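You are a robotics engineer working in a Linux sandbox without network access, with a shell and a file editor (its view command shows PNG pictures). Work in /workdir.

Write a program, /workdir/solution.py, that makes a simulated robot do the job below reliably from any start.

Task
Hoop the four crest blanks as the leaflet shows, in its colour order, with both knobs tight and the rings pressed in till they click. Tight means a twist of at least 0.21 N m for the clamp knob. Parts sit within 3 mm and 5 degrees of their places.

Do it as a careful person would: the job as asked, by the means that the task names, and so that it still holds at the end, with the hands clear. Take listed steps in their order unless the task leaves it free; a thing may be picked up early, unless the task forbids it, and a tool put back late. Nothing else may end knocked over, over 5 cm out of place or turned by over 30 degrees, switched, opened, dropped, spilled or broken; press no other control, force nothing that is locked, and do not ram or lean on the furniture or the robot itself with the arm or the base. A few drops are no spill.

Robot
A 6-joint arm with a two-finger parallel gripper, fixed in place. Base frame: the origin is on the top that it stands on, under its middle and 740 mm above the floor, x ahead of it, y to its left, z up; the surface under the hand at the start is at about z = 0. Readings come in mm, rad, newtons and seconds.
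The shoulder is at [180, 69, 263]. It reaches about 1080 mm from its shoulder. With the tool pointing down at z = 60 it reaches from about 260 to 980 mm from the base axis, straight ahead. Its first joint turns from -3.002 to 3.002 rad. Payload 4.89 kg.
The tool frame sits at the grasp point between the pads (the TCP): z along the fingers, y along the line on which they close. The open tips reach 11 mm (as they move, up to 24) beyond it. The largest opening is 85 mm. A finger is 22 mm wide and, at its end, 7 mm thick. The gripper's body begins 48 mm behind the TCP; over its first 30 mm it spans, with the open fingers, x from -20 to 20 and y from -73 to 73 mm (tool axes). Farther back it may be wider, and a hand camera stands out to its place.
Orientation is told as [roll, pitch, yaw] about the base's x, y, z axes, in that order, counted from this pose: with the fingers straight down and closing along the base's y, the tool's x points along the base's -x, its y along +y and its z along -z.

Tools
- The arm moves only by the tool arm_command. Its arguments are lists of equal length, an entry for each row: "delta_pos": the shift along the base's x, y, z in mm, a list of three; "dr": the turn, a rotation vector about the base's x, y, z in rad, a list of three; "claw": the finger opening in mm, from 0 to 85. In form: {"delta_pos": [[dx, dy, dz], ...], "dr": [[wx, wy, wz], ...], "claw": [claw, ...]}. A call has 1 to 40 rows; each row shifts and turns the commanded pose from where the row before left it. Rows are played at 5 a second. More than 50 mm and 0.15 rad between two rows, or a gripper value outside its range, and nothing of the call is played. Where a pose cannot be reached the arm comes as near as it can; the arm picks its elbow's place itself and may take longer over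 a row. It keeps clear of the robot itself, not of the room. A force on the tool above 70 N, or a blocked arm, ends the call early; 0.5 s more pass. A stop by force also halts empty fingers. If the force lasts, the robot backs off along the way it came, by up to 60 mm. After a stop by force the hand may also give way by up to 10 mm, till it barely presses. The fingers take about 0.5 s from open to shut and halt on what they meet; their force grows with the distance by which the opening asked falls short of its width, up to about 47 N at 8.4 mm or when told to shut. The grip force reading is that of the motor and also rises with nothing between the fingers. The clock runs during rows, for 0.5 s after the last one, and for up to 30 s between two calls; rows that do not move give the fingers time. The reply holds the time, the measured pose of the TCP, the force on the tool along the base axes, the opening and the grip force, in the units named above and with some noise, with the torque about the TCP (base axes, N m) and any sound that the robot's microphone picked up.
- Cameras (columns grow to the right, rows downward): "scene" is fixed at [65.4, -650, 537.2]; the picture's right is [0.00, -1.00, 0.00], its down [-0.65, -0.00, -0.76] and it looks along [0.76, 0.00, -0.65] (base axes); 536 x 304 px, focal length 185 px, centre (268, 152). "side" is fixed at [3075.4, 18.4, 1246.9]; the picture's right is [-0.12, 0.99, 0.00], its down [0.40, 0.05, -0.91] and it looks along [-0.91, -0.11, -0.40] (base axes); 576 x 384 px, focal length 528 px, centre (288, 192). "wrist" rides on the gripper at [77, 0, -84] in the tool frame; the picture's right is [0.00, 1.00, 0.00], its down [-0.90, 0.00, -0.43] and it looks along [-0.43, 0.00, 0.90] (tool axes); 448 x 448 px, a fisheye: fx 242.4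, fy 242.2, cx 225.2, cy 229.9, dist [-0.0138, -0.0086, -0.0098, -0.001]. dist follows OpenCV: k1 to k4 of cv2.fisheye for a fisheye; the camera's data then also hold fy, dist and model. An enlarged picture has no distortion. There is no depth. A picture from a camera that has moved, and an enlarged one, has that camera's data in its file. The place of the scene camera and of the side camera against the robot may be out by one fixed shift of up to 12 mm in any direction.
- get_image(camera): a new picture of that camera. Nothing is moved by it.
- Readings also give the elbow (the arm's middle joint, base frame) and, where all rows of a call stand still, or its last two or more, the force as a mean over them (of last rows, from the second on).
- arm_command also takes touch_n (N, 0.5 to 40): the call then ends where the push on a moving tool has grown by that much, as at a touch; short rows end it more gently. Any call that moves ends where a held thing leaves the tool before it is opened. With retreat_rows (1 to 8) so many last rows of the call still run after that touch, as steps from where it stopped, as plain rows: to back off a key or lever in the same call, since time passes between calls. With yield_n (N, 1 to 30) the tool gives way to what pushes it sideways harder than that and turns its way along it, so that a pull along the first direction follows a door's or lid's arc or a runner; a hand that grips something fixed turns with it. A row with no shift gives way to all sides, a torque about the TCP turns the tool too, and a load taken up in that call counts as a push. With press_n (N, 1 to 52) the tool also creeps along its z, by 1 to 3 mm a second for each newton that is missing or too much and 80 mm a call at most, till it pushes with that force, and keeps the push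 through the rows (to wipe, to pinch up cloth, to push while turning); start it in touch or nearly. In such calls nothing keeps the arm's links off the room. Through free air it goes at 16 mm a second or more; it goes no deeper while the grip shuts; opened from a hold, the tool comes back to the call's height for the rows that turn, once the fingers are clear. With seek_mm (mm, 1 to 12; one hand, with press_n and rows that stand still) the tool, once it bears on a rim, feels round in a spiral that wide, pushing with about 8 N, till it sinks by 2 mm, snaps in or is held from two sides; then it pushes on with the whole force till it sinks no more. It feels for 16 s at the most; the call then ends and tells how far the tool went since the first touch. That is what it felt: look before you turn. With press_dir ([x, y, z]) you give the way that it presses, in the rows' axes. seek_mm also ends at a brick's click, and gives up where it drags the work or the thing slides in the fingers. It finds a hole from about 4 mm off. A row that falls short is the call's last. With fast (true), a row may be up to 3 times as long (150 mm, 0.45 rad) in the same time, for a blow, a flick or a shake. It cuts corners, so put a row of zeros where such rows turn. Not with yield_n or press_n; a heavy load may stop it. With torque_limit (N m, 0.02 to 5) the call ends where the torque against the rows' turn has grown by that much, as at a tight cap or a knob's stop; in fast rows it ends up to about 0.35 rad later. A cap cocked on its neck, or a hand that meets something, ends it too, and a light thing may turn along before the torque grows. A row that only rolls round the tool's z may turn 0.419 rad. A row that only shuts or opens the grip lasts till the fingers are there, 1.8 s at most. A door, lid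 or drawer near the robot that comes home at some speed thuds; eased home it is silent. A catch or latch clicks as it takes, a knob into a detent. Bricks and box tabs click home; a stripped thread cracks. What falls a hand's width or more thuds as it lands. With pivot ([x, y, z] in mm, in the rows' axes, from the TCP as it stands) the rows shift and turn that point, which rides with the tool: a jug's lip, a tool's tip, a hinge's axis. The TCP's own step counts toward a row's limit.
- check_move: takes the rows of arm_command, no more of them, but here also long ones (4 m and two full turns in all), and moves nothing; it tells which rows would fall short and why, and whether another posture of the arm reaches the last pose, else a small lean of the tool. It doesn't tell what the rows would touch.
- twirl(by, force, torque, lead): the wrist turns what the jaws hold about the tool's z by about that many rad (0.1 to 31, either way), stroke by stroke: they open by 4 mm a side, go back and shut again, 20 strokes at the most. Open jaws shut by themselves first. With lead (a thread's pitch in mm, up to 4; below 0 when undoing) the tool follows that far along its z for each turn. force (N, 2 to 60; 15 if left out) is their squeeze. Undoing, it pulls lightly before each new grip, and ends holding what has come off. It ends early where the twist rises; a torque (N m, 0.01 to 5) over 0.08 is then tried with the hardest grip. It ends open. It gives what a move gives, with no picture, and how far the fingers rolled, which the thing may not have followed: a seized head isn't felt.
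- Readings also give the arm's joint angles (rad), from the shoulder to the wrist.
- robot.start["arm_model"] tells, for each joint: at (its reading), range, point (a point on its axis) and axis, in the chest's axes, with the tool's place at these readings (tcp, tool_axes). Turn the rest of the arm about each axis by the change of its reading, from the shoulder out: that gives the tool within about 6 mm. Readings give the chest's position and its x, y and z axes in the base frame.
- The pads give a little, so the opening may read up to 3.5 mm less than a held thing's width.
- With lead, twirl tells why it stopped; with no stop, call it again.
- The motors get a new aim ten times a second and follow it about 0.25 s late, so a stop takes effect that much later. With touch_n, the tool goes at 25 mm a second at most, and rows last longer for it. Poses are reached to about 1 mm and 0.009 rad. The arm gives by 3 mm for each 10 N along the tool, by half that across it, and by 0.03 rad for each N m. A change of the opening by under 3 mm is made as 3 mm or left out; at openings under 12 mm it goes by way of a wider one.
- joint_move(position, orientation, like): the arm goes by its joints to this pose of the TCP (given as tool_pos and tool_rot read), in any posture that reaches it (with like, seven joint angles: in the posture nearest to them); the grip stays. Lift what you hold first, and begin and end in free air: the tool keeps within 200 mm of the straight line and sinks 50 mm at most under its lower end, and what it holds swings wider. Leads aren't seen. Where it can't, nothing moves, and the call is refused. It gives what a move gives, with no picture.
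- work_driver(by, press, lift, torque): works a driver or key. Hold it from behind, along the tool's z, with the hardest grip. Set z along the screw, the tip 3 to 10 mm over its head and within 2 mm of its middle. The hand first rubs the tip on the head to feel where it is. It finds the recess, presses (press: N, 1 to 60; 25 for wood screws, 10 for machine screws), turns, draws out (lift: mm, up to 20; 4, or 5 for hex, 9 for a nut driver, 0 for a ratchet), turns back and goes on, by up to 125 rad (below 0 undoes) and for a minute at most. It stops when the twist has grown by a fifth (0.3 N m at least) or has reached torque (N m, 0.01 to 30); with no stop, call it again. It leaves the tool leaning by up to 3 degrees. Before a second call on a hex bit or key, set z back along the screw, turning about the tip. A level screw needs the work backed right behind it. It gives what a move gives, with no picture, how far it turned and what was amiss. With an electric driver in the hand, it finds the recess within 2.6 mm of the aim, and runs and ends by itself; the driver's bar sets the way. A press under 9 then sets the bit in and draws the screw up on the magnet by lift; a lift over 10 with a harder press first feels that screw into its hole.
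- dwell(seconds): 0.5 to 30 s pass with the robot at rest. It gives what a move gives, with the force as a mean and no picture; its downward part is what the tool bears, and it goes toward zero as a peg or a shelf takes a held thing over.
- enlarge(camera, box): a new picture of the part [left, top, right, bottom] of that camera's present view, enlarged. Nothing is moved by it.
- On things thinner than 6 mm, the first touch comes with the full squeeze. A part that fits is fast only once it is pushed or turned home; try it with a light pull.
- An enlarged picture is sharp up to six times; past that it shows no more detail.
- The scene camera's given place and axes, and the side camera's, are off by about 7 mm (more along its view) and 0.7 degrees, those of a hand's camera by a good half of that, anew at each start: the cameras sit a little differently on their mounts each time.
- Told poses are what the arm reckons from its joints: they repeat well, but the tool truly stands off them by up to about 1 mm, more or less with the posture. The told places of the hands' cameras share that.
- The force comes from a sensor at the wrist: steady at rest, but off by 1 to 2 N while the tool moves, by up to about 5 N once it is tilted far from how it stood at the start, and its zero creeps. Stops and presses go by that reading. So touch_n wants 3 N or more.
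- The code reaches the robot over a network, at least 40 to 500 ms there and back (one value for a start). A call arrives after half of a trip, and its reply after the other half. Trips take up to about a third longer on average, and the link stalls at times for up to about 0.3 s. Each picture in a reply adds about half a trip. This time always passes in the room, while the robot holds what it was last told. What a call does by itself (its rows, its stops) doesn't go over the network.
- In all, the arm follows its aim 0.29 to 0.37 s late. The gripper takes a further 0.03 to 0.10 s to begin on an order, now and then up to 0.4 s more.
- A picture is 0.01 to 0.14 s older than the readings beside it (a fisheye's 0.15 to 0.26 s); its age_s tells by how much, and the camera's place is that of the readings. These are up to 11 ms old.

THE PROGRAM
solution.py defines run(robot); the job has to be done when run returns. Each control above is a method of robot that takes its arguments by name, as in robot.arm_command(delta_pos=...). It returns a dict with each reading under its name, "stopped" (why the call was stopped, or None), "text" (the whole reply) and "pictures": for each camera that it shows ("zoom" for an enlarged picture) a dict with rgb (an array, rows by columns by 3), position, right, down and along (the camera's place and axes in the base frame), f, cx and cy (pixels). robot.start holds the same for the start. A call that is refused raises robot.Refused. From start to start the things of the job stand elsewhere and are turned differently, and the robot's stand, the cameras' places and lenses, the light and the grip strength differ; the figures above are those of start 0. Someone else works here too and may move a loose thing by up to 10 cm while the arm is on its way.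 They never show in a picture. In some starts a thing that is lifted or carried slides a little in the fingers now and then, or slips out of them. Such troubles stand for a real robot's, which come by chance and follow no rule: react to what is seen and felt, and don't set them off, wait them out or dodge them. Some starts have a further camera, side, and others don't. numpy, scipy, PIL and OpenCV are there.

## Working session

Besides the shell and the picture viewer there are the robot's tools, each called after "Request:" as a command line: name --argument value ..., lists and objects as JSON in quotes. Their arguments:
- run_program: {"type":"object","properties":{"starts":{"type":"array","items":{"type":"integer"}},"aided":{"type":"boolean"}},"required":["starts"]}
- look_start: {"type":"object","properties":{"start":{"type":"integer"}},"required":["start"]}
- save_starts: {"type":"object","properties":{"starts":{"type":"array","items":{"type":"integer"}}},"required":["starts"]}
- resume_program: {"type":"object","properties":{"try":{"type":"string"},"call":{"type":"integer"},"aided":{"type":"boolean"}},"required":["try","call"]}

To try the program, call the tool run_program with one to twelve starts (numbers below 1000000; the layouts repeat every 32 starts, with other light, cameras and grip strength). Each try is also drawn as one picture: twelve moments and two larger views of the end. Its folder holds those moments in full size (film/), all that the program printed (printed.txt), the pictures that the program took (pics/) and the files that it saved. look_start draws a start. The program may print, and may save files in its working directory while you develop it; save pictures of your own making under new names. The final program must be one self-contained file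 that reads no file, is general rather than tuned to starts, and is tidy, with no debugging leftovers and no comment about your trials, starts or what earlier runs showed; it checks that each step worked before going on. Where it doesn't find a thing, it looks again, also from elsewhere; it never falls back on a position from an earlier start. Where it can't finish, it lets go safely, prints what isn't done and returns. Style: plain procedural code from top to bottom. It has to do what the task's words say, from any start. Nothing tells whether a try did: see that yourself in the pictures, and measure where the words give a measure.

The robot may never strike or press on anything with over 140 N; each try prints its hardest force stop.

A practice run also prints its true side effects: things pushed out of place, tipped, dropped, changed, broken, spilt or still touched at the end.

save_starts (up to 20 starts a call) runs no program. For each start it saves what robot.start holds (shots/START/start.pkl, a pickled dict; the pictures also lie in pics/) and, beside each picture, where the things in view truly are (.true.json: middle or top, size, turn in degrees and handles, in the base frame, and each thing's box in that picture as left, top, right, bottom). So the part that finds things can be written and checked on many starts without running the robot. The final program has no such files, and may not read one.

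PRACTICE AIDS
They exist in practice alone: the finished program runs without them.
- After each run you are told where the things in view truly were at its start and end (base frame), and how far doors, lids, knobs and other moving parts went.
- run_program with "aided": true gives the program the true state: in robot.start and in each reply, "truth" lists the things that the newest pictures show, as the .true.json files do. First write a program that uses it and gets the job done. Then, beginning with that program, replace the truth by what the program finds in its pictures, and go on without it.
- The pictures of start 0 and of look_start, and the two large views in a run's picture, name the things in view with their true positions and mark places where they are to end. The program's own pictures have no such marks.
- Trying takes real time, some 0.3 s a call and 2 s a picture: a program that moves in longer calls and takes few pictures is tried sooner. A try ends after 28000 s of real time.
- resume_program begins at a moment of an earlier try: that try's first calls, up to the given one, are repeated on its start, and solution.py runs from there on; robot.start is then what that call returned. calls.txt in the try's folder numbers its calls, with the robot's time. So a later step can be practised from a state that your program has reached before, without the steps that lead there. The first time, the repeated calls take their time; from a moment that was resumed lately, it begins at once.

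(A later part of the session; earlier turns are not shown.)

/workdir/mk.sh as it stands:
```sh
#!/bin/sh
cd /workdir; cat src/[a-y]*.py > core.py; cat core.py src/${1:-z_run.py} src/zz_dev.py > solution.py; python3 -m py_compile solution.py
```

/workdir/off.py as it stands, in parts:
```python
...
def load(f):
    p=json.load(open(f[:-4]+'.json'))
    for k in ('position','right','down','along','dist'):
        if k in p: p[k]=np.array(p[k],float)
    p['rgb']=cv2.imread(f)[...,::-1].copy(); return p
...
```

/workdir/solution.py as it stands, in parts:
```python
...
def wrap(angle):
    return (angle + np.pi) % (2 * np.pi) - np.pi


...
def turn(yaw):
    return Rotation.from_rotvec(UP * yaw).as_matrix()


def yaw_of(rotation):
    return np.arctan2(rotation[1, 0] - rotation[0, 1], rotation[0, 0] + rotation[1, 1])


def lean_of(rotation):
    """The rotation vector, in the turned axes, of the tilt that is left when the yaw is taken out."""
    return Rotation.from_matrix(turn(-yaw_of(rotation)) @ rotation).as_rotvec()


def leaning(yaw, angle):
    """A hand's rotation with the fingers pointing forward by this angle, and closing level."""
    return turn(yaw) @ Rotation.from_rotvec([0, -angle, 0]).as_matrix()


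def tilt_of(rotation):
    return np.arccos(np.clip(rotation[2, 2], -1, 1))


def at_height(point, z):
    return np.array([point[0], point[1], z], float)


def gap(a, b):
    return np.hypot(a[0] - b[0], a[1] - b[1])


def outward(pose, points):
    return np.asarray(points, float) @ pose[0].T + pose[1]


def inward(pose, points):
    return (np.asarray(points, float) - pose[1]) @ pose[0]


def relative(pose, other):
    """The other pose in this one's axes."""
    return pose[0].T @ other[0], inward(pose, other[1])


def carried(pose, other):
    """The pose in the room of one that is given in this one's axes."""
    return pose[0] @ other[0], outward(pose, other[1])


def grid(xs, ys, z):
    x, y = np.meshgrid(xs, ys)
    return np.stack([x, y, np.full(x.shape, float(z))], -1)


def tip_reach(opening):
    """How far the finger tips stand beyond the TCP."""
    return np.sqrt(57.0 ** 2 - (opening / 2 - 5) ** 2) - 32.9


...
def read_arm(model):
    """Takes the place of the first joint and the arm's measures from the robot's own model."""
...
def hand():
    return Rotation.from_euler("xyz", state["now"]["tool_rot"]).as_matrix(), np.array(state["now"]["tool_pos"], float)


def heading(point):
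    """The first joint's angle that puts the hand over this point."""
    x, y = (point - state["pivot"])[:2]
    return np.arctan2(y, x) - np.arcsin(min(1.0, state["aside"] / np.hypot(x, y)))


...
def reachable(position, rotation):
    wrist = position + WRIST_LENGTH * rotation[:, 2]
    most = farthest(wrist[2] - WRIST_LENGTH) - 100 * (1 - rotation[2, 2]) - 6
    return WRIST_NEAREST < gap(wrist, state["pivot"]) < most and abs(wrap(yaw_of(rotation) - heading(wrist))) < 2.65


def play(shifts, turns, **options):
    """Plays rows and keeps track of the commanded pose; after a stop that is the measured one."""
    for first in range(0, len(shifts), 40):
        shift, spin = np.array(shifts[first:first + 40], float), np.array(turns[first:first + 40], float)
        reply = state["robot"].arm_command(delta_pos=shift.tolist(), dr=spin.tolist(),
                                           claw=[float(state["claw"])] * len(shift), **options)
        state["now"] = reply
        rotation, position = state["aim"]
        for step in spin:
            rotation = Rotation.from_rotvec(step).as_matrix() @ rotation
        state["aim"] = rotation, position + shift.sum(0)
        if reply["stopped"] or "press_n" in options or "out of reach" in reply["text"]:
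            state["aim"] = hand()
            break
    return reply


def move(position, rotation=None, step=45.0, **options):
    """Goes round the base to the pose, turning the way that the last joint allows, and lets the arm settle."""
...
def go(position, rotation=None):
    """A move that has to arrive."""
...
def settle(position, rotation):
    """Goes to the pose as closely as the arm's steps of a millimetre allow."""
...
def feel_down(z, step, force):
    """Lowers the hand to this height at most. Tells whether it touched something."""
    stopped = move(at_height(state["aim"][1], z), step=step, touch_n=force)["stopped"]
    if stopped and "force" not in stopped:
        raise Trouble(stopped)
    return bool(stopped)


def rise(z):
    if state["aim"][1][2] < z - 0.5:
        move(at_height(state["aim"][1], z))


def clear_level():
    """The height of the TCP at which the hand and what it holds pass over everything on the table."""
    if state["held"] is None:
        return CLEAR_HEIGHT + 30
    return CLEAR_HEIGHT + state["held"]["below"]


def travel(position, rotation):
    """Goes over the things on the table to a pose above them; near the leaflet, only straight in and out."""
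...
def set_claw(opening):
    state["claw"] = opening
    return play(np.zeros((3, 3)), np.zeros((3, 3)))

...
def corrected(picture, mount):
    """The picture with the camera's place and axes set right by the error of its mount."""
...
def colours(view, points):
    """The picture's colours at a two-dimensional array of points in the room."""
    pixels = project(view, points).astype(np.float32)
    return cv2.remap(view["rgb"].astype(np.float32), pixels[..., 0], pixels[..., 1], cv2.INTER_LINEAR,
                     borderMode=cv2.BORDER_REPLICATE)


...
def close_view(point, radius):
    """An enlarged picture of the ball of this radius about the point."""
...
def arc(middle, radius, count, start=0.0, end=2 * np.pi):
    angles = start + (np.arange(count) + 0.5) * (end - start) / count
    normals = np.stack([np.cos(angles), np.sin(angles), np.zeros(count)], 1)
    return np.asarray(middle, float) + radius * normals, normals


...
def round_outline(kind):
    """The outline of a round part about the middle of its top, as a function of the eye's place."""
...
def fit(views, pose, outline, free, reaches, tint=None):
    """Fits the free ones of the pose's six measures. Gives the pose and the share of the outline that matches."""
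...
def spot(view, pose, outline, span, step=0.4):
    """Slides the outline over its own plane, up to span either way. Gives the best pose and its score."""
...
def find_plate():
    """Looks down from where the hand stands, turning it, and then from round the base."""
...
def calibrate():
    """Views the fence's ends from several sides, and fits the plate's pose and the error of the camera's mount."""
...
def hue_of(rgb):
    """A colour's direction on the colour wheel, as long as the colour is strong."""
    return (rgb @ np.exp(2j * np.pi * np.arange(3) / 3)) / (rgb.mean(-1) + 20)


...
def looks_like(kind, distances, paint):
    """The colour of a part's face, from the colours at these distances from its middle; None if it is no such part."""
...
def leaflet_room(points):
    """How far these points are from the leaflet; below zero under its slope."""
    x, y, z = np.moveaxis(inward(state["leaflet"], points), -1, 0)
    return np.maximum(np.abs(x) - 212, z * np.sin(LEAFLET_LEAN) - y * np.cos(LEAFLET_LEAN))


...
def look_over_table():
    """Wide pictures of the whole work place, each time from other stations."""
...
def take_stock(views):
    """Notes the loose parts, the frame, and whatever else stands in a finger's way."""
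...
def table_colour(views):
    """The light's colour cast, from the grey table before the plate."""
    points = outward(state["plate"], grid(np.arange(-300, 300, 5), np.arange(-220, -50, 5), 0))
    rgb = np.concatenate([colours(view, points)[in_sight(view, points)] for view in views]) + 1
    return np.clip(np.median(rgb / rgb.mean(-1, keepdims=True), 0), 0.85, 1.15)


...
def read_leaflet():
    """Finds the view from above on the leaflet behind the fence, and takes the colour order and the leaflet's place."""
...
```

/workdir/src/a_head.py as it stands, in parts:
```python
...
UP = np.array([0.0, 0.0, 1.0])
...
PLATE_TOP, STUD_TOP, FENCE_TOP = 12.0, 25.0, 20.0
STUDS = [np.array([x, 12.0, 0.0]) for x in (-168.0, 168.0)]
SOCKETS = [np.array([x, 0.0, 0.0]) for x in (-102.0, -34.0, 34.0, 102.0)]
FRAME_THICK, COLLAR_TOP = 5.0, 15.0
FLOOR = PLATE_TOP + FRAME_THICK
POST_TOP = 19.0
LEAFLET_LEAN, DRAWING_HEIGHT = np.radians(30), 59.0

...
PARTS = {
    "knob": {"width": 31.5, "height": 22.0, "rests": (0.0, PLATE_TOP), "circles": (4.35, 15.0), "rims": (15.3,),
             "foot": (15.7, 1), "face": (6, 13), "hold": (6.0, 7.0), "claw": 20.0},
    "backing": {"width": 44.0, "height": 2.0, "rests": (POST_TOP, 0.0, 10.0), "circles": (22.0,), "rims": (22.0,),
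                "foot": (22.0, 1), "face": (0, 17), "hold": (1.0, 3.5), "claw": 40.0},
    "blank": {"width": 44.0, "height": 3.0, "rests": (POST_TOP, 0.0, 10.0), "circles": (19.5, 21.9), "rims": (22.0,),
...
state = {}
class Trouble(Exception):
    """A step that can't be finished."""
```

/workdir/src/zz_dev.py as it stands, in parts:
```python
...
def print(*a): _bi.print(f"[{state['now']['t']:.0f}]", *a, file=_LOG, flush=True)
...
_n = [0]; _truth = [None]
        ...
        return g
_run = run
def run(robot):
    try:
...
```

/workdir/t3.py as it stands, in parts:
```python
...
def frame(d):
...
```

```bash
cd /workdir && cat > src/h_grip.py <<'E'


# ---------------------------------------------------------------- handling round parts

def grip_point(kind, angle):
    """Where a part's axis is to pass between the fingers: with a leaning hand, nearer to their lower corner."""
    return np.array([-np.clip(15 * angle, -5, 5), 0, PARTS[kind]["hold"][1] - tip_reach(PARTS[kind]["width"])])


def grasp_position(kind, pose, rotation):
    angle = lean_of(pose[0].T @ rotation)[1]
    return outward(pose, -UP * PARTS[kind]["hold"][0]) - rotation @ grip_point(kind, -angle)


def obstacles(top):
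    """Points round the things that stand near this part, and those of the plate unless the part lies on it."""
    spots = [state["clutter"][np.hypot(*(state["clutter"] - top[:2]).T) < 80]] if top[2] < 17.5 or top[2] > 22.5 else []
    for other in state["loose"]:
        if 30 < gap(other["top"], top) < 110:
            spots.append(arc(other["top"], PARTS[other["kind"]]["width"] / 2, 40)[0][:, :2])
    if (np.abs(inward(state["plate"], top))[:2] > [195, 45]).any():
        for length, width in ((195, 45), (217, 14)):
            slab = grid(np.linspace(-length, length, 130), np.linspace(-width, width, 30), 0)
            spots.append(outward(state["plate"], slab).reshape(-1, 3)[:, :2])
    return np.concatenate(spots + [np.zeros((1, 2))])


def in_reach(position, rotation):
    """Asks the arm whether it gets to this pose from straight above it."""
    start_rotation, start = state["aim"]
    text = state["robot"].check_move(delta_pos=[(position - start).tolist()], claw=[state["claw"]],
                                     dr=[Rotation.from_matrix(rotation @ start_rotation.T).as_rotvec().tolist()])["text"]
    return "fall short" not in text


def grasp_rotations(kind, pose):
    """The hand's rotations for taking a part, the best first: room for the fingers and the hand, little lean."""
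    top, half = pose[1], PARTS[kind]["width"] / 2 + 5
    near = obstacles(top)
    fingers = np.array([[x, side * y, -20] for x in (-11, 0, 11) for y in (half, half + 8) for side in (1, -1)])
    body = np.array([[x, y, z] for x, y, z in ((20, 73, 40), (20, -73, 40), (-20, 73, 40), (-20, -73, 40),
                                               (-105, 25, 70), (-105, -25, 70))])
    failed = [yaw for place, yaw in state["misses"] if gap(place, top) < 20]
    ranked = []
    for swing, angle in itertools.product(np.arange(-2.55, 2.6, 0.15), np.linspace(-0.55, 0.55, 23)):
        rotation = pose[0] @ leaning(heading(top) + swing, angle)
        position = grasp_position(kind, pose, rotation)
        if not (reachable(position, rotation) and reachable(at_height(position, clear_level()), rotation)):
            continue
        tips = outward((rotation, position), fingers)
        room = np.linalg.norm(tips[:, None, :2] - near, axis=-1).min()
        beside = leaflet_room(np.vstack([tips, outward((rotation, position), body)])).min()
        again = sum(abs(np.sin(yaw - yaw_of(rotation))) < 0.4 for yaw in failed)
        skew = abs(rotation[2, 1])
        ranked.append((-min(room, 8) - min(beside, 15) + 25 * abs(angle) + 0.7 * abs(swing) + 4 * again + 20 * skew, rotation))
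    if not ranked:
        raise Trouble("the " + kind + " is out of reach")
    return [rotation for _, rotation in sorted(ranked, key=lambda entry: entry[0])]


def measure(view, kind, guesses, span):
    """A round part's pose from one close picture, starting at the best of the guesses; None if it is not there."""
    outline = round_outline(kind)
    pose, score = max((spot(view, guess, outline, span) for guess in guesses), key=lambda found: found[1])
    pose, share = fit([view], pose, outline, range(5), (2.0, 1.2, 0.7, 0.7))
    patch = grid(np.arange(-24, 25), np.arange(-24, 25), 0)
    paint = colours(view, outward(pose, patch)) / state["white"]
    colour = looks_like(kind, np.linalg.norm(patch, axis=-1), paint)
    print("  measure", kind, f"score {score:.2f} share {share:.2f}", pose[1], lean_of(pose[0]), "colour", colour)  #DEV
    return pose if share > 0.4 and score > 0.3 and colour is not None else None


def locate(sighting):
    """The exact pose of a sighted part, seen from above it; one that lies as usual is taken to be level."""
    kind, top = sighting["kind"], sighting["top"]
    part = PARTS[kind]
    view = close_view(top, 50)
    heights = [rest + part["height"] for rest in part["rests"]]
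    pose = measure(view, kind, [(np.eye(3), at_height(top, z)) for z in heights], 16)
    if pose is None:
        return None
    for z in heights[:2]:
        if abs(pose[1][2] - z) < 3 and tilt_of(pose[0]) < 0.12:
            level = np.eye(3), pose[1] + (view["eye"] - pose[1]) * (z - pose[1][2]) / (view["eye"][2] - pose[1][2])
            return fit([view], level, round_outline(kind), (0, 1), (1.0, 0.7))[0]
    return pose[0] @ turn(-yaw_of(pose[0])), pose[1]


def holds():
    return state["held"] is not None and abs(state["now"]["width"] - state["held"]["width"]) < 2.5


def take(sighting):
    """Picks a sighted part up and lifts it clear."""
    kind, part = sighting["kind"], PARTS[sighting["kind"]]
    opening = part["width"] + 10
    state["loose"] = [other for other in state["loose"] if gap(other["top"], sighting["top"]) > 20]
    pose = np.eye(3), sighting["top"]
    rotation = grasp_rotations(kind, pose)[0]
    state["claw"] = opening
    travel(at_height(grasp_position(kind, pose, rotation), clear_level()), rotation)
    pose = locate(sighting)
    if pose is None:
        state["empty"].append(sighting)
        raise Trouble("no " + kind + " where one was seen")
    if tilt_of(pose[0]) > 0 or not reachable(grasp_position(kind, pose, rotation), rotation):
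        rotation = grasp_rotations(kind, pose)[0]
    position = grasp_position(kind, pose, rotation)
    print("  take", kind, pose[1], "swing", round(wrap(yaw_of(rotation) - heading(position)), 2), "lean", lean_of(rotation))  #DEV
    state["misses"].append((pose[1], yaw_of(rotation)))
    go(at_height(position, position[2] + 20), rotation)
    if feel_down(position[2], 2.5, 4):
        if hand()[1][2] - position[2] + tip_reach(part["width"]) - tip_reach(opening) > sum(part["hold"]) + 1:
            raise Trouble("a finger met something beside the " + kind)
        move(hand()[1] + UP * (tip_reach(part["width"]) - tip_reach(opening)))
    set_claw(part["claw"])
    if abs(state["now"]["width"] - part["width"]) > 2.5:
        raise Trouble("the " + kind + " was not gripped")
    rim = carried(relative(hand(), pose), (np.eye(3), -UP * part["height"]))[1]
    state["held"] = {"kind": kind, "pose": relative(hand(), pose), "width": state["now"]["width"], "origin": hand(),
                     "opening": opening, "below": max(-rim[2], tip_reach(part["width"]) + 11 * tilt_of(rotation))}
    rise(clear_level())


def hold_over(place, yaws):
    """Carries the held part, level, to above the place, with the first of these yaws that the arm can take."""
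    axis = state["held"]["pose"][0][:, 2]
    for yaw in yaws:
        rotation = leaning(yaw, np.arctan2(axis[0], axis[2]))
        position = at_height(place - rotation @ state["held"]["pose"][1], clear_level())
        if reachable(position, rotation):
            return travel(position, rotation)
    raise Trouble("the place is out of reach")


def regard_held():
    """Measures how the part sits between the fingers now."""
    held = state["held"]
    if not holds():
        raise Trouble("the " + held["kind"] + " slipped out")
    guess = carried(hand(), held["pose"])
    pose = measure(close_view(guess[1], 42), held["kind"], [guess], 9)
    if pose is None:
        raise Trouble("the " + held["kind"] + " can't be made out in the fingers")
    pose = relative(hand(), pose)
    print("  in hand: moved", pose[1] - held["pose"][1], "axis", pose[0][:, 2] - held["pose"][0][:, 2])  #DEV
    if pose[0][:, 2] @ held["pose"][0][:, 2] > np.cos(0.05):
        pose = held["pose"][0], pose[1]
    held["pose"] = pose


def lower_onto(place, rim, sink, force):
    """Centres the held part over the place and lowers it until it touches. Gives the height of its underside."""
    held = state["held"]
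    height, axis = PARTS[held["kind"]]["height"], held["pose"][0][:, 2]
    rotation = leaning(yaw_of(state["aim"][0]), np.arctan2(axis[0], axis[2]))
    position = at_height(place, rim + height + 4) - rotation @ held["pose"][1]
    settle(position, rotation)
    feel_down(position[2] - 4 - sink, 1.0, force)
    print("  lowered: off", (outward(hand(), held["pose"][1]) - place)[:2], "underside", outward(hand(), held["pose"][1])[2] - height)  #DEV
    return outward(hand(), held["pose"][1])[2] - height


def release(opening):
    state["held"] = None
    set_claw(opening)


def let_go():
    """Puts back what the hand still holds, opens it and lifts it clear."""
    if holds():
        rotation, position = state["held"]["origin"]
        travel(at_height(position, max(clear_level(), position[2] + 15)), rotation)
        feel_down(position[2] - 2, 2.0, 4)
    if state["held"] is not None:
        release(state["held"]["opening"])
    elif state["now"]["finger_force"] > 3:
        release(min(85.0, state["now"]["width"] + 6))
    rise(clear_level())
E
cat > src/i_steps.py <<'E'


# ---------------------------------------------------------------- the frame

def frame_views(pose, reach, radius):
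    return [close_view(outward(pose, [x, 0, FRAME_THICK]), radius) for x in (-reach, reach)]


def across(pose):
    """The hand's rotation that closes along the frame, with the camera away from the leaflet."""
    return pose[0] @ turn(np.pi / 2 * np.sign(pose[0][:, 0] @ state["plate"][0][:, 0]))


def look_at_frame(guess):
    """The frame's pose from above it, with its holes on the side of its y."""
    state["claw"] = 40.0
    travel(at_height(guess[1], 125), turn(yaw_of(across(guess))))
    views = frame_views(guess, 105, 100)
    pose, _ = fit(views, guess, frame_outline, (0, 1, 2, 5), (12, 6), greenness)
    pose, share = fit(views, pose, frame_outline, range(6), (6, 3, 1.5, 1, 1), greenness)
    marks = []
    for side in (1, -1):
        mark = 0.0
        for view, stud in zip(views, STUDS):
            patch = grid(np.arange(-8, 9), np.arange(-8, 9), 0)
            rgb = np.log(colours(view, outward(pose, patch + stud * [1, side, 1] + UP * FRAME_THICK)) + 25)
            radii = np.linalg.norm(patch, axis=-1)
            mark += np.abs(rgb[radii < 3.5] - np.median(rgb[radii > 6], 0)).mean()
        marks.append(mark)
    print("  frame", inward(state["plate"], pose[1]), "yaw", np.degrees(yaw_of(state["plate"][0].T @ pose[0])).round(2), lean_of(pose[0]) * 1e3, f"share {share:.2f}", np.array(marks))  #DEV
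    if share < 0.5 or max(marks) < 2 * min(marks):
        raise Trouble("the frame is not where it was seen")
    return pose if marks[0] > marks[1] else (pose[0] @ turn(np.pi), pose[1])


def frame_seated(pose):
    ends = inward(state["plate"], outward(pose, STUDS)) - STUDS - UP * PLATE_TOP
    return np.abs(ends).max() < 2.5 and tilt_of(pose[0]) < 0.04


def take_frame(pose):
    """Grips the frame by the walls of its two middle collars and lifts it."""
    rotation = across(pose)
    position = outward(pose, UP * (FRAME_THICK + 1.5 + tip_reach(28)))
    go(position + UP * 22, rotation)
    if feel_down(position[2], 2.5, 5) and hand()[1][2] > position[2] + 3:
        raise Trouble("a finger met a collar")
    set_claw(15.0)
    if abs(state["now"]["width"] - 28.2) > 3:
        raise Trouble("the frame was not gripped")
    state["held"] = {"kind": "frame", "pose": relative(hand(), pose), "width": state["now"]["width"], "origin": hand(),
                     "opening": 38.0, "below": tip_reach(28)}
    rise(clear_level())


def hand_for(pose):
    """The hand's rotation and position that bring the held thing to this pose."""
    rotation = pose[0] @ state["held"]["pose"][0].T
    return rotation, pose[1] - rotation @ state["held"]["pose"][1]


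def seat_frame():
    """Turns the held frame round before the plate and lowers it over the studs."""
    plate, held = state["plate"], state["held"]
    turning_place = outward(plate, [0, -40, clear_level()])
    go(turning_place, turn(yaw_of(state["aim"][0])))
    rotation, position = hand_for((plate[0], outward(plate, UP * PLATE_TOP)))
    go(turning_place, rotation)
    for nudge in NUDGES:
        go(at_height(position, clear_level()), rotation)
        guess = carried(hand(), held["pose"])
        pose, share = fit(frame_views(guess, 85, 65), guess, frame_outline, range(6), (8, 4, 2, 1, 0.7), greenness)
        print("  frame in hand", inward(guess, pose[1]), Rotation.from_matrix(guess[0].T @ pose[0]).as_rotvec() * 1e3, f"share {share:.2f}")  #DEV
        if share < 0.5 or not holds():
            raise Trouble("the frame is not in the fingers as it should be")
        held["pose"] = relative(hand(), pose)
        rotation, position = hand_for((plate[0], outward(plate, nudge + UP * PLATE_TOP)))
        settle(position + UP * (STUD_TOP - PLATE_TOP + 4), rotation)
        feel_down(position[2] - 3, 1.0, 5)
        print("  frame lowered", inward(plate, outward(carried(hand(), held["pose"]), STUDS)).ravel())  #DEV
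        if hand()[1][2] < position[2] + 2.5:
            return release(38.0)
    raise Trouble("the frame does not go over the studs")


def mount_frame():
    if state["frame"] is None:
        raise Trouble("the frame was not found")
    pose = look_at_frame(state["frame"])
    if not frame_seated(pose):
        take_frame(pose)
        seat_frame()
        if not frame_seated(look_at_frame((state["plate"][0], outward(state["plate"], UP * PLATE_TOP)))):
            raise Trouble("the frame does not lie on the plate")


def along_plate(place):
    """The two yaws that keep the fingers in the collars' gaps, the handier first."""
    yaw = yaw_of(state["plate"][0])
    return sorted((yaw, yaw + np.pi), key=lambda candidate: abs(wrap(candidate - heading(place))))


def measure_sockets():
    """The middles of the clamped frame's sockets, each seen from above it."""
    plate = state["plate"]
    state["claw"] = 70.0
    state["sockets"] = []
    for socket in SOCKETS:
        place = outward(plate, socket + UP * FLOOR)
        travel(at_height(place, clear_level()), turn(along_plate(place)[0]))
        pose, share = fit([close_view(place, 45)], (plate[0], outward(plate, UP * PLATE_TOP)), frame_outline,
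                          (0, 1), (2, 1, 0.6), greenness)
        print("  socket", inward(plate, pose[1]), f"share {share:.2f}")  #DEV
        if share < 0.5 or not frame_seated(pose):
            raise Trouble("a socket can't be made out")
        state["sockets"].append(outward(pose, socket + UP * FRAME_THICK))


# ---------------------------------------------------------------- knobs, discs and rings

def choose(kind, place, count, hue=None):
    """Of the likeliest sightings of a kind, a part that has strayed onto the plate or else the nearest."""
    def doubt(sighting):
        return 0.2 * sum(other["kind"] == kind and gap(other["top"], sighting["top"]) < 15 for other in state["empty"])

    found = [sighting for sighting in state["loose"] if sighting["kind"] == kind
             and all(gap(sighting["top"], other) > 15 for other in state["placed"][kind])
             and (hue is None or abs(np.angle(hue_of(sighting["colour"]) / hue)) < 0.35)]
    found = sorted(found, key=lambda sighting: doubt(sighting) - sighting["score"])[:count]
    if not found:
        raise Trouble("no " + kind + " was found")
    return min(found, key=lambda sighting: gap(sighting["top"], place) + 1000 * doubt(sighting)
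               - 1000 * (np.abs(inward(state["plate"], sighting["top"]))[:2] < [195, 45]).all())


def start_thread(stud):
    """Turns the held knob onto the stud under a light push. Tells whether it then resists a light pull."""
    rotation, position = state["aim"]
    pivot = at_height(stud, position[2]) - position
    state["robot"]
    play(np.zeros((18, 3)), np.tile(-0.14 * UP, (18, 1)), press_n=6, press_dir=[0, 0, -1], pivot=pivot.tolist())
    print("  turned", hand()[1] - position)  #DEV
    stopped = move(hand()[1] + UP * 5, step=1.0, touch_n=6)["stopped"]
    return bool(stopped) and "force" in stopped


def fit_knob(index):
    stud = outward(state["plate"], STUDS[index])
    take(choose("knob", stud, 2 - len(state["placed"]["knob"])))
    for nudge in NUDGES:
        hold_over(stud, heading(stud) + np.array([1.3, 2.4, 0.0]))
        regard_held()
        lower_onto(stud + state["plate"][0] @ nudge, STUD_TOP, 4, 4)
        if start_thread(stud):
            break
    else:
        raise Trouble("the knob does not take the thread")
    release(44.0)
    state["placed"]["knob"].append(stud)


def tighten_knob(index):
    """Screws a started knob down until the twist is there, and checks that it has come down on the frame."""
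    stud = outward(state["plate"], STUDS[index])
    part = PARTS["knob"]
    state["claw"] = 44.0
    rotation = turn(heading(stud))
    travel(at_height(stud, 95), rotation)
    guesses = [(np.eye(3), at_height(stud, z + part["height"])) for z in (FLOOR, STUD_TOP - 2)]
    pose = measure(close_view(guesses[1][1], 42), "knob", guesses, 4)
    if pose is None:
        raise Trouble("the knob is not on its stud")
    position = grasp_position("knob", (np.eye(3), at_height(stud, pose[1][2])), rotation)
    settle(position + UP * 20, rotation)
    if feel_down(position[2], 2.5, 4):
        raise Trouble("a finger met the knob")
    for _ in range(5):
        state["now"] = state["robot"].twirl(by=25, force=20, torque=KNOB_TORQUE, lead=THREAD_PITCH)
        state["aim"] = hand()
        tight = "torque asked for" in (state["now"]["stopped"] or "")
        if tight:
            break
    set_claw(44.0)
    move(at_height(stud, state["aim"][1][2]), turn(yaw_of(state["aim"][0])))
    rise(95)
    pose = measure(close_view(guesses[0][1], 42), "knob", guesses, 4)
    if not tight or pose is None or pose[1][2] > FLOOR + part["height"] + 3:
        raise Trouble("the knob is not tight")


def height_at(place, opening, expected):
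    """Feels with the finger tips for the top of what lies in a socket."""
    rise(COLLAR_TOP + PLATE_TOP + tip_reach(0) + 16)
    state["claw"] = opening
    settle(at_height(place, max(expected + 6, PLATE_TOP + COLLAR_TOP + 5) + tip_reach(opening)), turn(along_plate(place)[0]))
    feel_down(expected - 4 + tip_reach(opening), 1.0, 4)
    print("  height", hand()[1][2] - tip_reach(opening), "expected", expected)  #DEV
    return hand()[1][2] - tip_reach(opening)


def put_in_socket(kind, index):
    """Takes a part and lets it go once it is down between the socket's collars."""
    place, rim = state["sockets"][index], PLATE_TOP + COLLAR_TOP
    if kind == "blank":
        take(choose(kind, place, 1, state["order"][index]))
    else:
        take(choose(kind, place, len(SOCKETS) - len(state["placed"][kind])))
    for nudge in NUDGES:
        hold_over(place, along_plate(place))
        regard_held()
        if lower_onto(place + state["plate"][0] @ nudge, rim, 5 if kind == "ring" else 11, 3) < rim - 1.7:
            return release(PARTS[kind]["width"] + 4.5)
    raise Trouble("the " + kind + " does not go into its socket")


def lay_disc(kind, index):
    put_in_socket(kind, index)
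    place = state["sockets"][index]
    expected = FLOOR + PARTS["backing"]["height"] + (PARTS["blank"]["height"] if kind == "blank" else 0)
    if abs(height_at(place, 4.0, expected) - expected) > 1.7:
        raise Trouble("the " + kind + " does not lie flat in its socket")
    state["placed"][kind].append(place)


def set_ring(index):
    put_in_socket("ring", index)
    state["placed"]["ring"].append(state["sockets"][index])


def press_ring(index):
    """Presses on a ring's top with both finger tips until it clicks."""
    place = state["sockets"][index]
    before = height_at(place, 37.0, RING_TOP + 2)
    if not RING_TOP - 2 < before < RING_TOP + 4:
        raise Trouble("the ring does not sit in its socket")
    reply = play(np.zeros((8, 3)), np.zeros((8, 3)), press_n=50)
    print("  pressed", hand()[1][2] - tip_reach(37), reply.get("heard"))  #DEV
    rise(clear_level())
    if not any(sound in reply["text"] for sound in ("snap", "click")) and height_at(place, 37.0, RING_TOP) > RING_TOP + 0.8:
        raise Trouble("the ring did not click")
E
cat > src/z_run.py <<'E'


# ---------------------------------------------------------------- the job

def get_bearings():
    state["plate"] = find_plate()
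    if not calibrate():
        raise Trouble("the fence can't be measured")
    views = look_over_table()
    state["white"] = table_colour(views)
    read_leaflet()
    take_stock(views)


def persist(step, *arguments):
    """Does a step; after trouble it frees the hand, looks over the table and begins the step anew."""
    for tries_left in reversed(range(TRIES)):
        try:
            return step(*arguments)
        except (Trouble, state["robot"].Refused) as trouble:
            print("TROUBLE", step.__name__, arguments, trouble)  #DEV
            if not tries_left:
                raise
        let_go()
        if step is not get_bearings:
            take_stock(look_over_table())


def run(robot):
    state.update(robot=robot, now=robot.start, claw=85.0, mount=np.zeros(6), held=None, looks=0, misses=[], empty=[],
                 placed={kind: [] for kind in PARTS})
    state["aim"] = hand()
    read_arm(robot.start["arm_model"])
    lens = corrected(robot.start["pictures"]["wrist"], state["mount"])
    state["lens"] = dict(lens, eye=inward(hand(), lens["eye"]), axes=lens["axes"] @ hand()[0])

    steps = [("finding the plate and reading the leaflet", get_bearings), ("frame", mount_frame)]
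    for index in range(2):
        steps += [(f"knob {index + 1}", fit_knob, index), (f"tightening knob {index + 1}", tighten_knob, index)]
    steps.append(("finding the sockets", measure_sockets))
    steps += [(f"{kind} {index + 1}", lay_disc, kind, index) for kind in ("backing", "blank") for index in range(4)]
    for index in range(4):
        steps += [(f"ring {index + 1}", set_ring, index), (f"pressing ring {index + 1}", press_ring, index)]

    try:
        while steps:
            print("STEP", steps[0][0], _n[0])  #DEV
            save_point(steps)  #DEV
            persist(*steps[0][1:])
            steps.pop(0)
    except (Trouble, robot.Refused) as trouble:
        print("Stopped:", trouble)
        print("Not done:", ", ".join(step[0] for step in steps))
    let_go()
    rise(180)
    print("END")  #DEV
E
python3 - <<'E'
s=open('src/a_head.py').read()
s=s.replace("POST_TOP = 19.0\n","POST_TOP, RING_TOP = 19.0, 37.0\nKNOB_TORQUE, THREAD_PITCH = 0.3, 1.25\nNUDGES = np.array([[0, 0, 0], [0, 0, 0], [0.9, 0, 0], [-0.9, 0, 0], [0, 0.9, 0], [0, -0.9, 0]])\nTRIES = 6\n")
open('src/a_head.py','w').write(s)
s=open('src/i_steps.py').read()
s=s.replace('    state["robot"]\n','')
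open('src/i_steps.py','w').write(s)
s=open('src/zz_dev.py').read()
s=s.replace("_run = run\n",'''import os as _os
_RESUME = None
def save_point(steps):
    global _RESUME
    if _RESUME:
        d = _pk.load(open(_RESUME, 'rb')); _RESUME = None
        keep = {k: state[k] for k in ('robot', 'now')}
        state.update(d['state']); state.update(keep); del steps[:len(steps) - d['left']]; _n[0] = d['call']
        print('RESUMED', steps[0][0])
    _pk.dump(dict(state={k: v for k, v in state.items() if k != 'robot'}, left=len(steps), call=_n[0]), open(f'point_{_n[0]}.pkl', 'wb'))
_run = run
''')
open('src/zz_dev.py','w').write(s)
E
./mk.sh; wc -l solution.py
```

```text
1258 solution.py
```

Request:
run_program --starts '[11]' --aided true

```text
start 11: the program crashed; ended at 466 s after 160 calls; force stops 0; side effects: cf knob1 is still touched; picture: runs/014_start11/film.png
truly, at the start (base frame, mm): crest frame middle [510.0, -179.0, 20.0], turned 7.0 degrees; backing disc middle [183.0, -427.0, 20.0], turned -4.0 degrees; crest blank middle [811.0, -145.0, 21.0], turned 24.0 degrees; backing disc middle [188.0, -352.0, 20.0], turned -4.0 degrees; crest blank middle [871.0, -283.0, 21.0], turned 24.0 degrees; backing disc middle [193.0, -277.0, 20.0], turned -4.0 degrees; crest blank middle [781.0, -77.0, 21.0], turned 24.0 degrees; backing disc middle [198.0, -202.0, 20.0], turned -4.0 degrees; crest blank middle [841.0, -214.0, 21.0], turned 24.0 degrees; clamp knob middle [571.0, -340.0, 11.0], turned 99.0 degrees; clamp knob middle [807.0, -440.0, 11.0], turned -164.0 degrees; hoop ring middle [285.0, -352.0, 7.0], turned -176.0 degrees; hoop ring middle [404.0, -396.0, 7.0], turned -93.0 degrees; hoop ring middle [488.0, -369.0,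 7.0], turned 43.0 degrees; hoop ring middle [687.0, -392.0, 7.0], turned -74.0 degrees; frame rest middle [510.0, -179.0, 6.0], turned 7.0 degrees
truly, at the end (base frame, mm): crest frame middle [500.0, -275.0, 20.0], turned 0.0 degrees; backing disc middle [183.0, -427.0, 20.0], turned -4.0 degrees; crest blank middle [811.0, -145.0, 21.0], turned 24.0 degrees; backing disc middle [188.0, -352.0, 20.0], turned -4.0 degrees; crest blank middle [871.0, -283.0, 21.0], turned 24.0 degrees; backing disc middle [193.0, -277.0, 20.0], turned -4.0 degrees; crest blank middle [781.0, -77.0, 21.0], turned 24.0 degrees; backing disc middle [198.0, -202.0, 20.0], turned -4.0 degrees; crest blank middle [841.0, -214.0, 21.0], turned 24.0 degrees; clamp knob middle [332.0, -263.0, 28.0], turned 52.0 degrees; clamp knob middle [806.0, -440.0, 53.0], turned -164.0 degrees; hoop ring middle [285.0, -352.0, 7.0], turned -176.0 degrees; hoop ring middle [404.0, -396.0, 7.0], turned -93.0 degrees; hoop ring middle [488.0, -369.0, 7.0], turned 43.0 degrees; hoop ring middle [687.0, -392.0, 7.0], turned -74.0 degrees; blank board middle [826.0, -180.0, 10.0], turned 24.0 degrees
Traceback (most recent call last):
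  File "solution.py", line 1256, in run
    _run(_Spy(robot))
    ~~~~^^^^^^^^^^^^^
  File "solution.py", line 1210, in run
    let_go()
    ~~~~~~^^
  File "solution.py", line 911, in let_go
    travel(at_height(position, max(clear_level(), position[2] + 15)), rotation)
    ~~~~~~^^^^^^^^^^^^^^^^^^^^^^^^^^^^^^^^^^^^^^^^^^^^^^^^^^^^^^^^^^^^^^^^^^^^^
  File "solution.py", line 251, in travel
    go(position, rotation)
    ~~^^^^^^^^^^^^^^^^^^^^
  File "solution.py", line 208, in go
    raise Trouble("the hand did not get to " + str(np.round(position)))
<run_path>.Trouble: the hand did not get to [ 807. -440.   77.]
```

```bash
cd /workdir; cat runs/014_start11/log.txt | tail -80; ls runs/014_start11
```

```text
[0] STEP finding the plate and reading the leaflet 0
[35] calibrate 0.9235880398671097 [-1.04 -0.73 -3.8  -7.33 -4.91  5.2   0.84 -2.95 -9.57] 0.07392422870865545
[58] drawing [109.14 212.47  59.  ] 78 [ 0.01 -2.31  0.8  -1.5 ] [0.81 0.36 0.79 0.28] 0.67 -0.04 0.79
[58] stock knob [ 805. -437.   22.]0.76 [ 570. -341.   22.]0.69
[58] stock backing [ 197. -202.   21.]0.89 [ 192. -277.   21.]0.85 [ 188. -352.   21.]0.82 [ 183. -426.   21.]0.82
[58] stock blank [ 870. -282.   22.]0.86 [ 839. -214.   22.]0.82 [ 809. -146.   22.]0.79 [780. -75.  22.]0.70
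[58] stock ring [ 284. -352.   15.]0.88 [ 487. -369.   15.]0.87 [ 685. -392.   15.]0.78 [ 403. -396.   15.]0.72 [ 873. -282.   15.]0.64 [ 195. -200.   15.]0.52 [ 188. -275.   15.]0.49 [ 184. -353.   15.]0.48 [ 569. -339.   15.]0.47 [ 178. -427.   15.]0.46
[58] stock frame [ 508.48 -177.86   12.  ]
[58] STEP frame 31
[69]   frame [ 9.73 96.02 12.1 ] yaw 6.6 [ 0.69  2.35 -0.  ] share 0.74 [1.58 0.01]
[76] TROUBLE mount_frame () stopped in row 3: the held thing left the tool; the commanded pose is now the measured one
[103] stock knob [ 570. -341.   22.]0.70 [ 805. -440.   22.]0.70
[103] stock backing [ 183. -427.   21.]0.90 [ 197. -202.   21.]0.90 [ 192. -277.   21.]0.87 [ 188. -352.   21.]0.86
[103] stock blank [ 870. -282.   22.]0.87 [ 840. -214.   22.]0.83 [ 809. -146.   22.]0.80 [780. -76.  22.]0.73
[103] stock ring [ 284. -352.   15.]0.87 [ 487. -369.   15.]0.80 [ 403. -396.   15.]0.75 [ 685. -392.   15.]0.69 [ 872. -282.   15.]0.63 [ 179. -425.   15.]0.54 [ 195. -200.   15.]0.53 [ 184. -356.   15.]0.51 [ 189. -280.   15.]0.50 [ 569. -339.   15.]0.42 [ 807. -440.   15.]0.42
[103] stock frame [ 510.78 -178.29   12.  ]
[114]   frame [11.43 95.41 12.22] yaw 5.36 [ 2.22  2.78 -0.  ] share 0.75 [1.6  0.02]
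[126]   frame in hand [-0.38 -0.34 -0.13] [-9.55 -0.04  3.87] share 0.72
[134]   frame lowered [-168.15   11.05   12.62  167.84   12.18   11.69]
[139]   frame [ 0.1   0.81 12.01] yaw 0.11 [15.2   3.32  0.  ] share 0.76 [0.52 0.01]
[139] STEP knob 1 73
[146]   measure knob score 0.70 share 0.75 [ 570.07 -339.32   23.79] [0.03 0.01 0.  ] colour [85.27 83.06 82.41]
[146]   take knob [ 570.05 -340.3    22.  ] swing -0.75 lean [0. 0. 0.]
[157]   measure knob score 0.53 share 0.73 [ 333.88 -262.63   62.11] [-0.08 -0.   -0.  ] colour [70.7  69.07 68.04]
[157]   in hand: moved [ 2.51 -0.49 -4.3 ] axis [-0.08  0.01 -0.  ]
[161]   lowered: off [ 0.08 -0.08] underside 20.842119378137326
[166]   turned [ 3.17  0.19 -1.26]
[174]   measure knob score 0.65 share 0.67 [ 330.15 -262.1    61.58] [-0.03  0.02 -0.  ] colour [72.89 71.07 70.05]
[174]   in hand: moved [-0.54  0.11  1.31] axis [-0.03  0.02 -0.  ]
[179]   lowered: off [-0.53  0.07] underside 21.08390429220256
[184]   turned [ 4.  -0.1  0.1]
[193] TROUBLE fit_knob (0,) the hand did not get to [ 330. -263.   77.]
[232] stock knob [ 804. -437.   22.]0.70 [ 569. -340.   22.]0.70
[232] stock backing [ 197. -202.   21.]0.89 [ 193. -277.   21.]0.84 [ 188. -352.   21.]0.83 [ 183. -426.   21.]0.81 [ 398. -270.   21.]0.60 [ 599. -280.   21.]0.55 [ 533. -280.   12.]0.52 [ 465. -280.   12.]0.50
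[232] stock blank [ 869. -282.   22.]0.82 [ 839. -215.   22.]0.77 [ 809. -146.   22.]0.72 [780. -75.  22.]0.64
[232] stock ring [ 403. -396.   15.]0.88 [ 487. -369.   15.]0.86 [ 685. -392.   15.]0.86 [ 284. -352.   15.]0.81 [ 873. -281.   15.]0.64 [ 195. -201.   15.]0.52 [ 185. -353.   15.]0.50 [ 189. -275.   15.]0.48 [ 179. -428.   15.]0.48 [ 568. -339.   15.]0.43 [ 805. -439.   15.]0.40
[232] stock frame [ 499.18 -273.81   12.  ]
[246]   measure knob score 0.72 share 0.76 [ 569.14 -338.96   22.84] [ 0.   -0.02  0.  ] colour [81.16 79.46 78.83]
[246]   take knob [ 569.14 -339.41   22.  ] swing -0.75 lean [0. 0. 0.]
[257]   measure knob score 0.51 share 0.67 [ 333.93 -262.88   63.79] [-0.07  0.    0.  ] colour [72.36 70.57 69.73]
[257]   in hand: moved [ 2.3  -0.19 -4.32] axis [-0.06 -0.   -0.  ]
[261]   lowered: off [-0.04 -0.36] underside 22.49738350922921
[266]   turned [ 0.84 -1.12 -1.71]
[269] STEP tightening knob 1 125
[274]   measure knob score 0.73 share 0.65 [ 332.6  -264.66   42.1 ] [-0.06 -0.05  0.  ] colour [98.99 97.02 96.22]
[422]   measure knob score 0.76 share 0.72 [ 333.36 -263.24   36.18] [-0.01 -0.08  0.  ] colour [144.06 141.21 140.28]
[422] STEP knob 2 138
[426]   measure knob score 0.76 share 0.74 [ 806.39 -439.79   22.09] [-0.03  0.   -0.  ] colour [110.59 108.2  107.49]
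[426]   take knob [ 806.41 -439.85   22.  ] swing 0.0 lean [0. 0. 0.]
[437]   measure knob score 0.56 share 0.68 [ 668.83 -261.03   62.66] [-0.05 -0.06  0.  ] colour [61.7  59.75 58.97]
[437]   in hand: moved [ 2.61  0.32 -4.13] axis [-0.07  0.01 -0.  ]
[441]   lowered: off [-0.33  0.01] underside 20.912883545958117
[445]   turned [ 2.05  1.66 -1.19]
[454]   measure knob score 0.71 share 0.63 [ 667.22 -262.88   60.3 ] [-0.01  0.   -0.  ] colour [60.26 58.42 57.65]
[454]   in hand: moved [-0.04 -0.11  0.19] axis [-0.01  0.   -0.  ]
[457] TROUBLE fit_knob (1,) the hand did not get to [ 666. -264.   65.]
[463] Stopped: the hand did not get to [ 807. -440.   77.]
[463] Not done: knob 2, tightening knob 2, finding the sockets, backing 1, backing 2, backing 3, backing 4, blank 1, blank 2, blank 3, blank 4, ring 1, pressing ring 1, ring 2, pressing ring 2, ring 3, pressing ring 3, ring 4, pressing ring 4
calls.log
calls.txt
dump.pkl
film
film.png
log.txt
pics
point_0.pkl
point_125.pkl
point_138.pkl
point_31.pkl
point_73.pkl
printed.txt
solution.py
```

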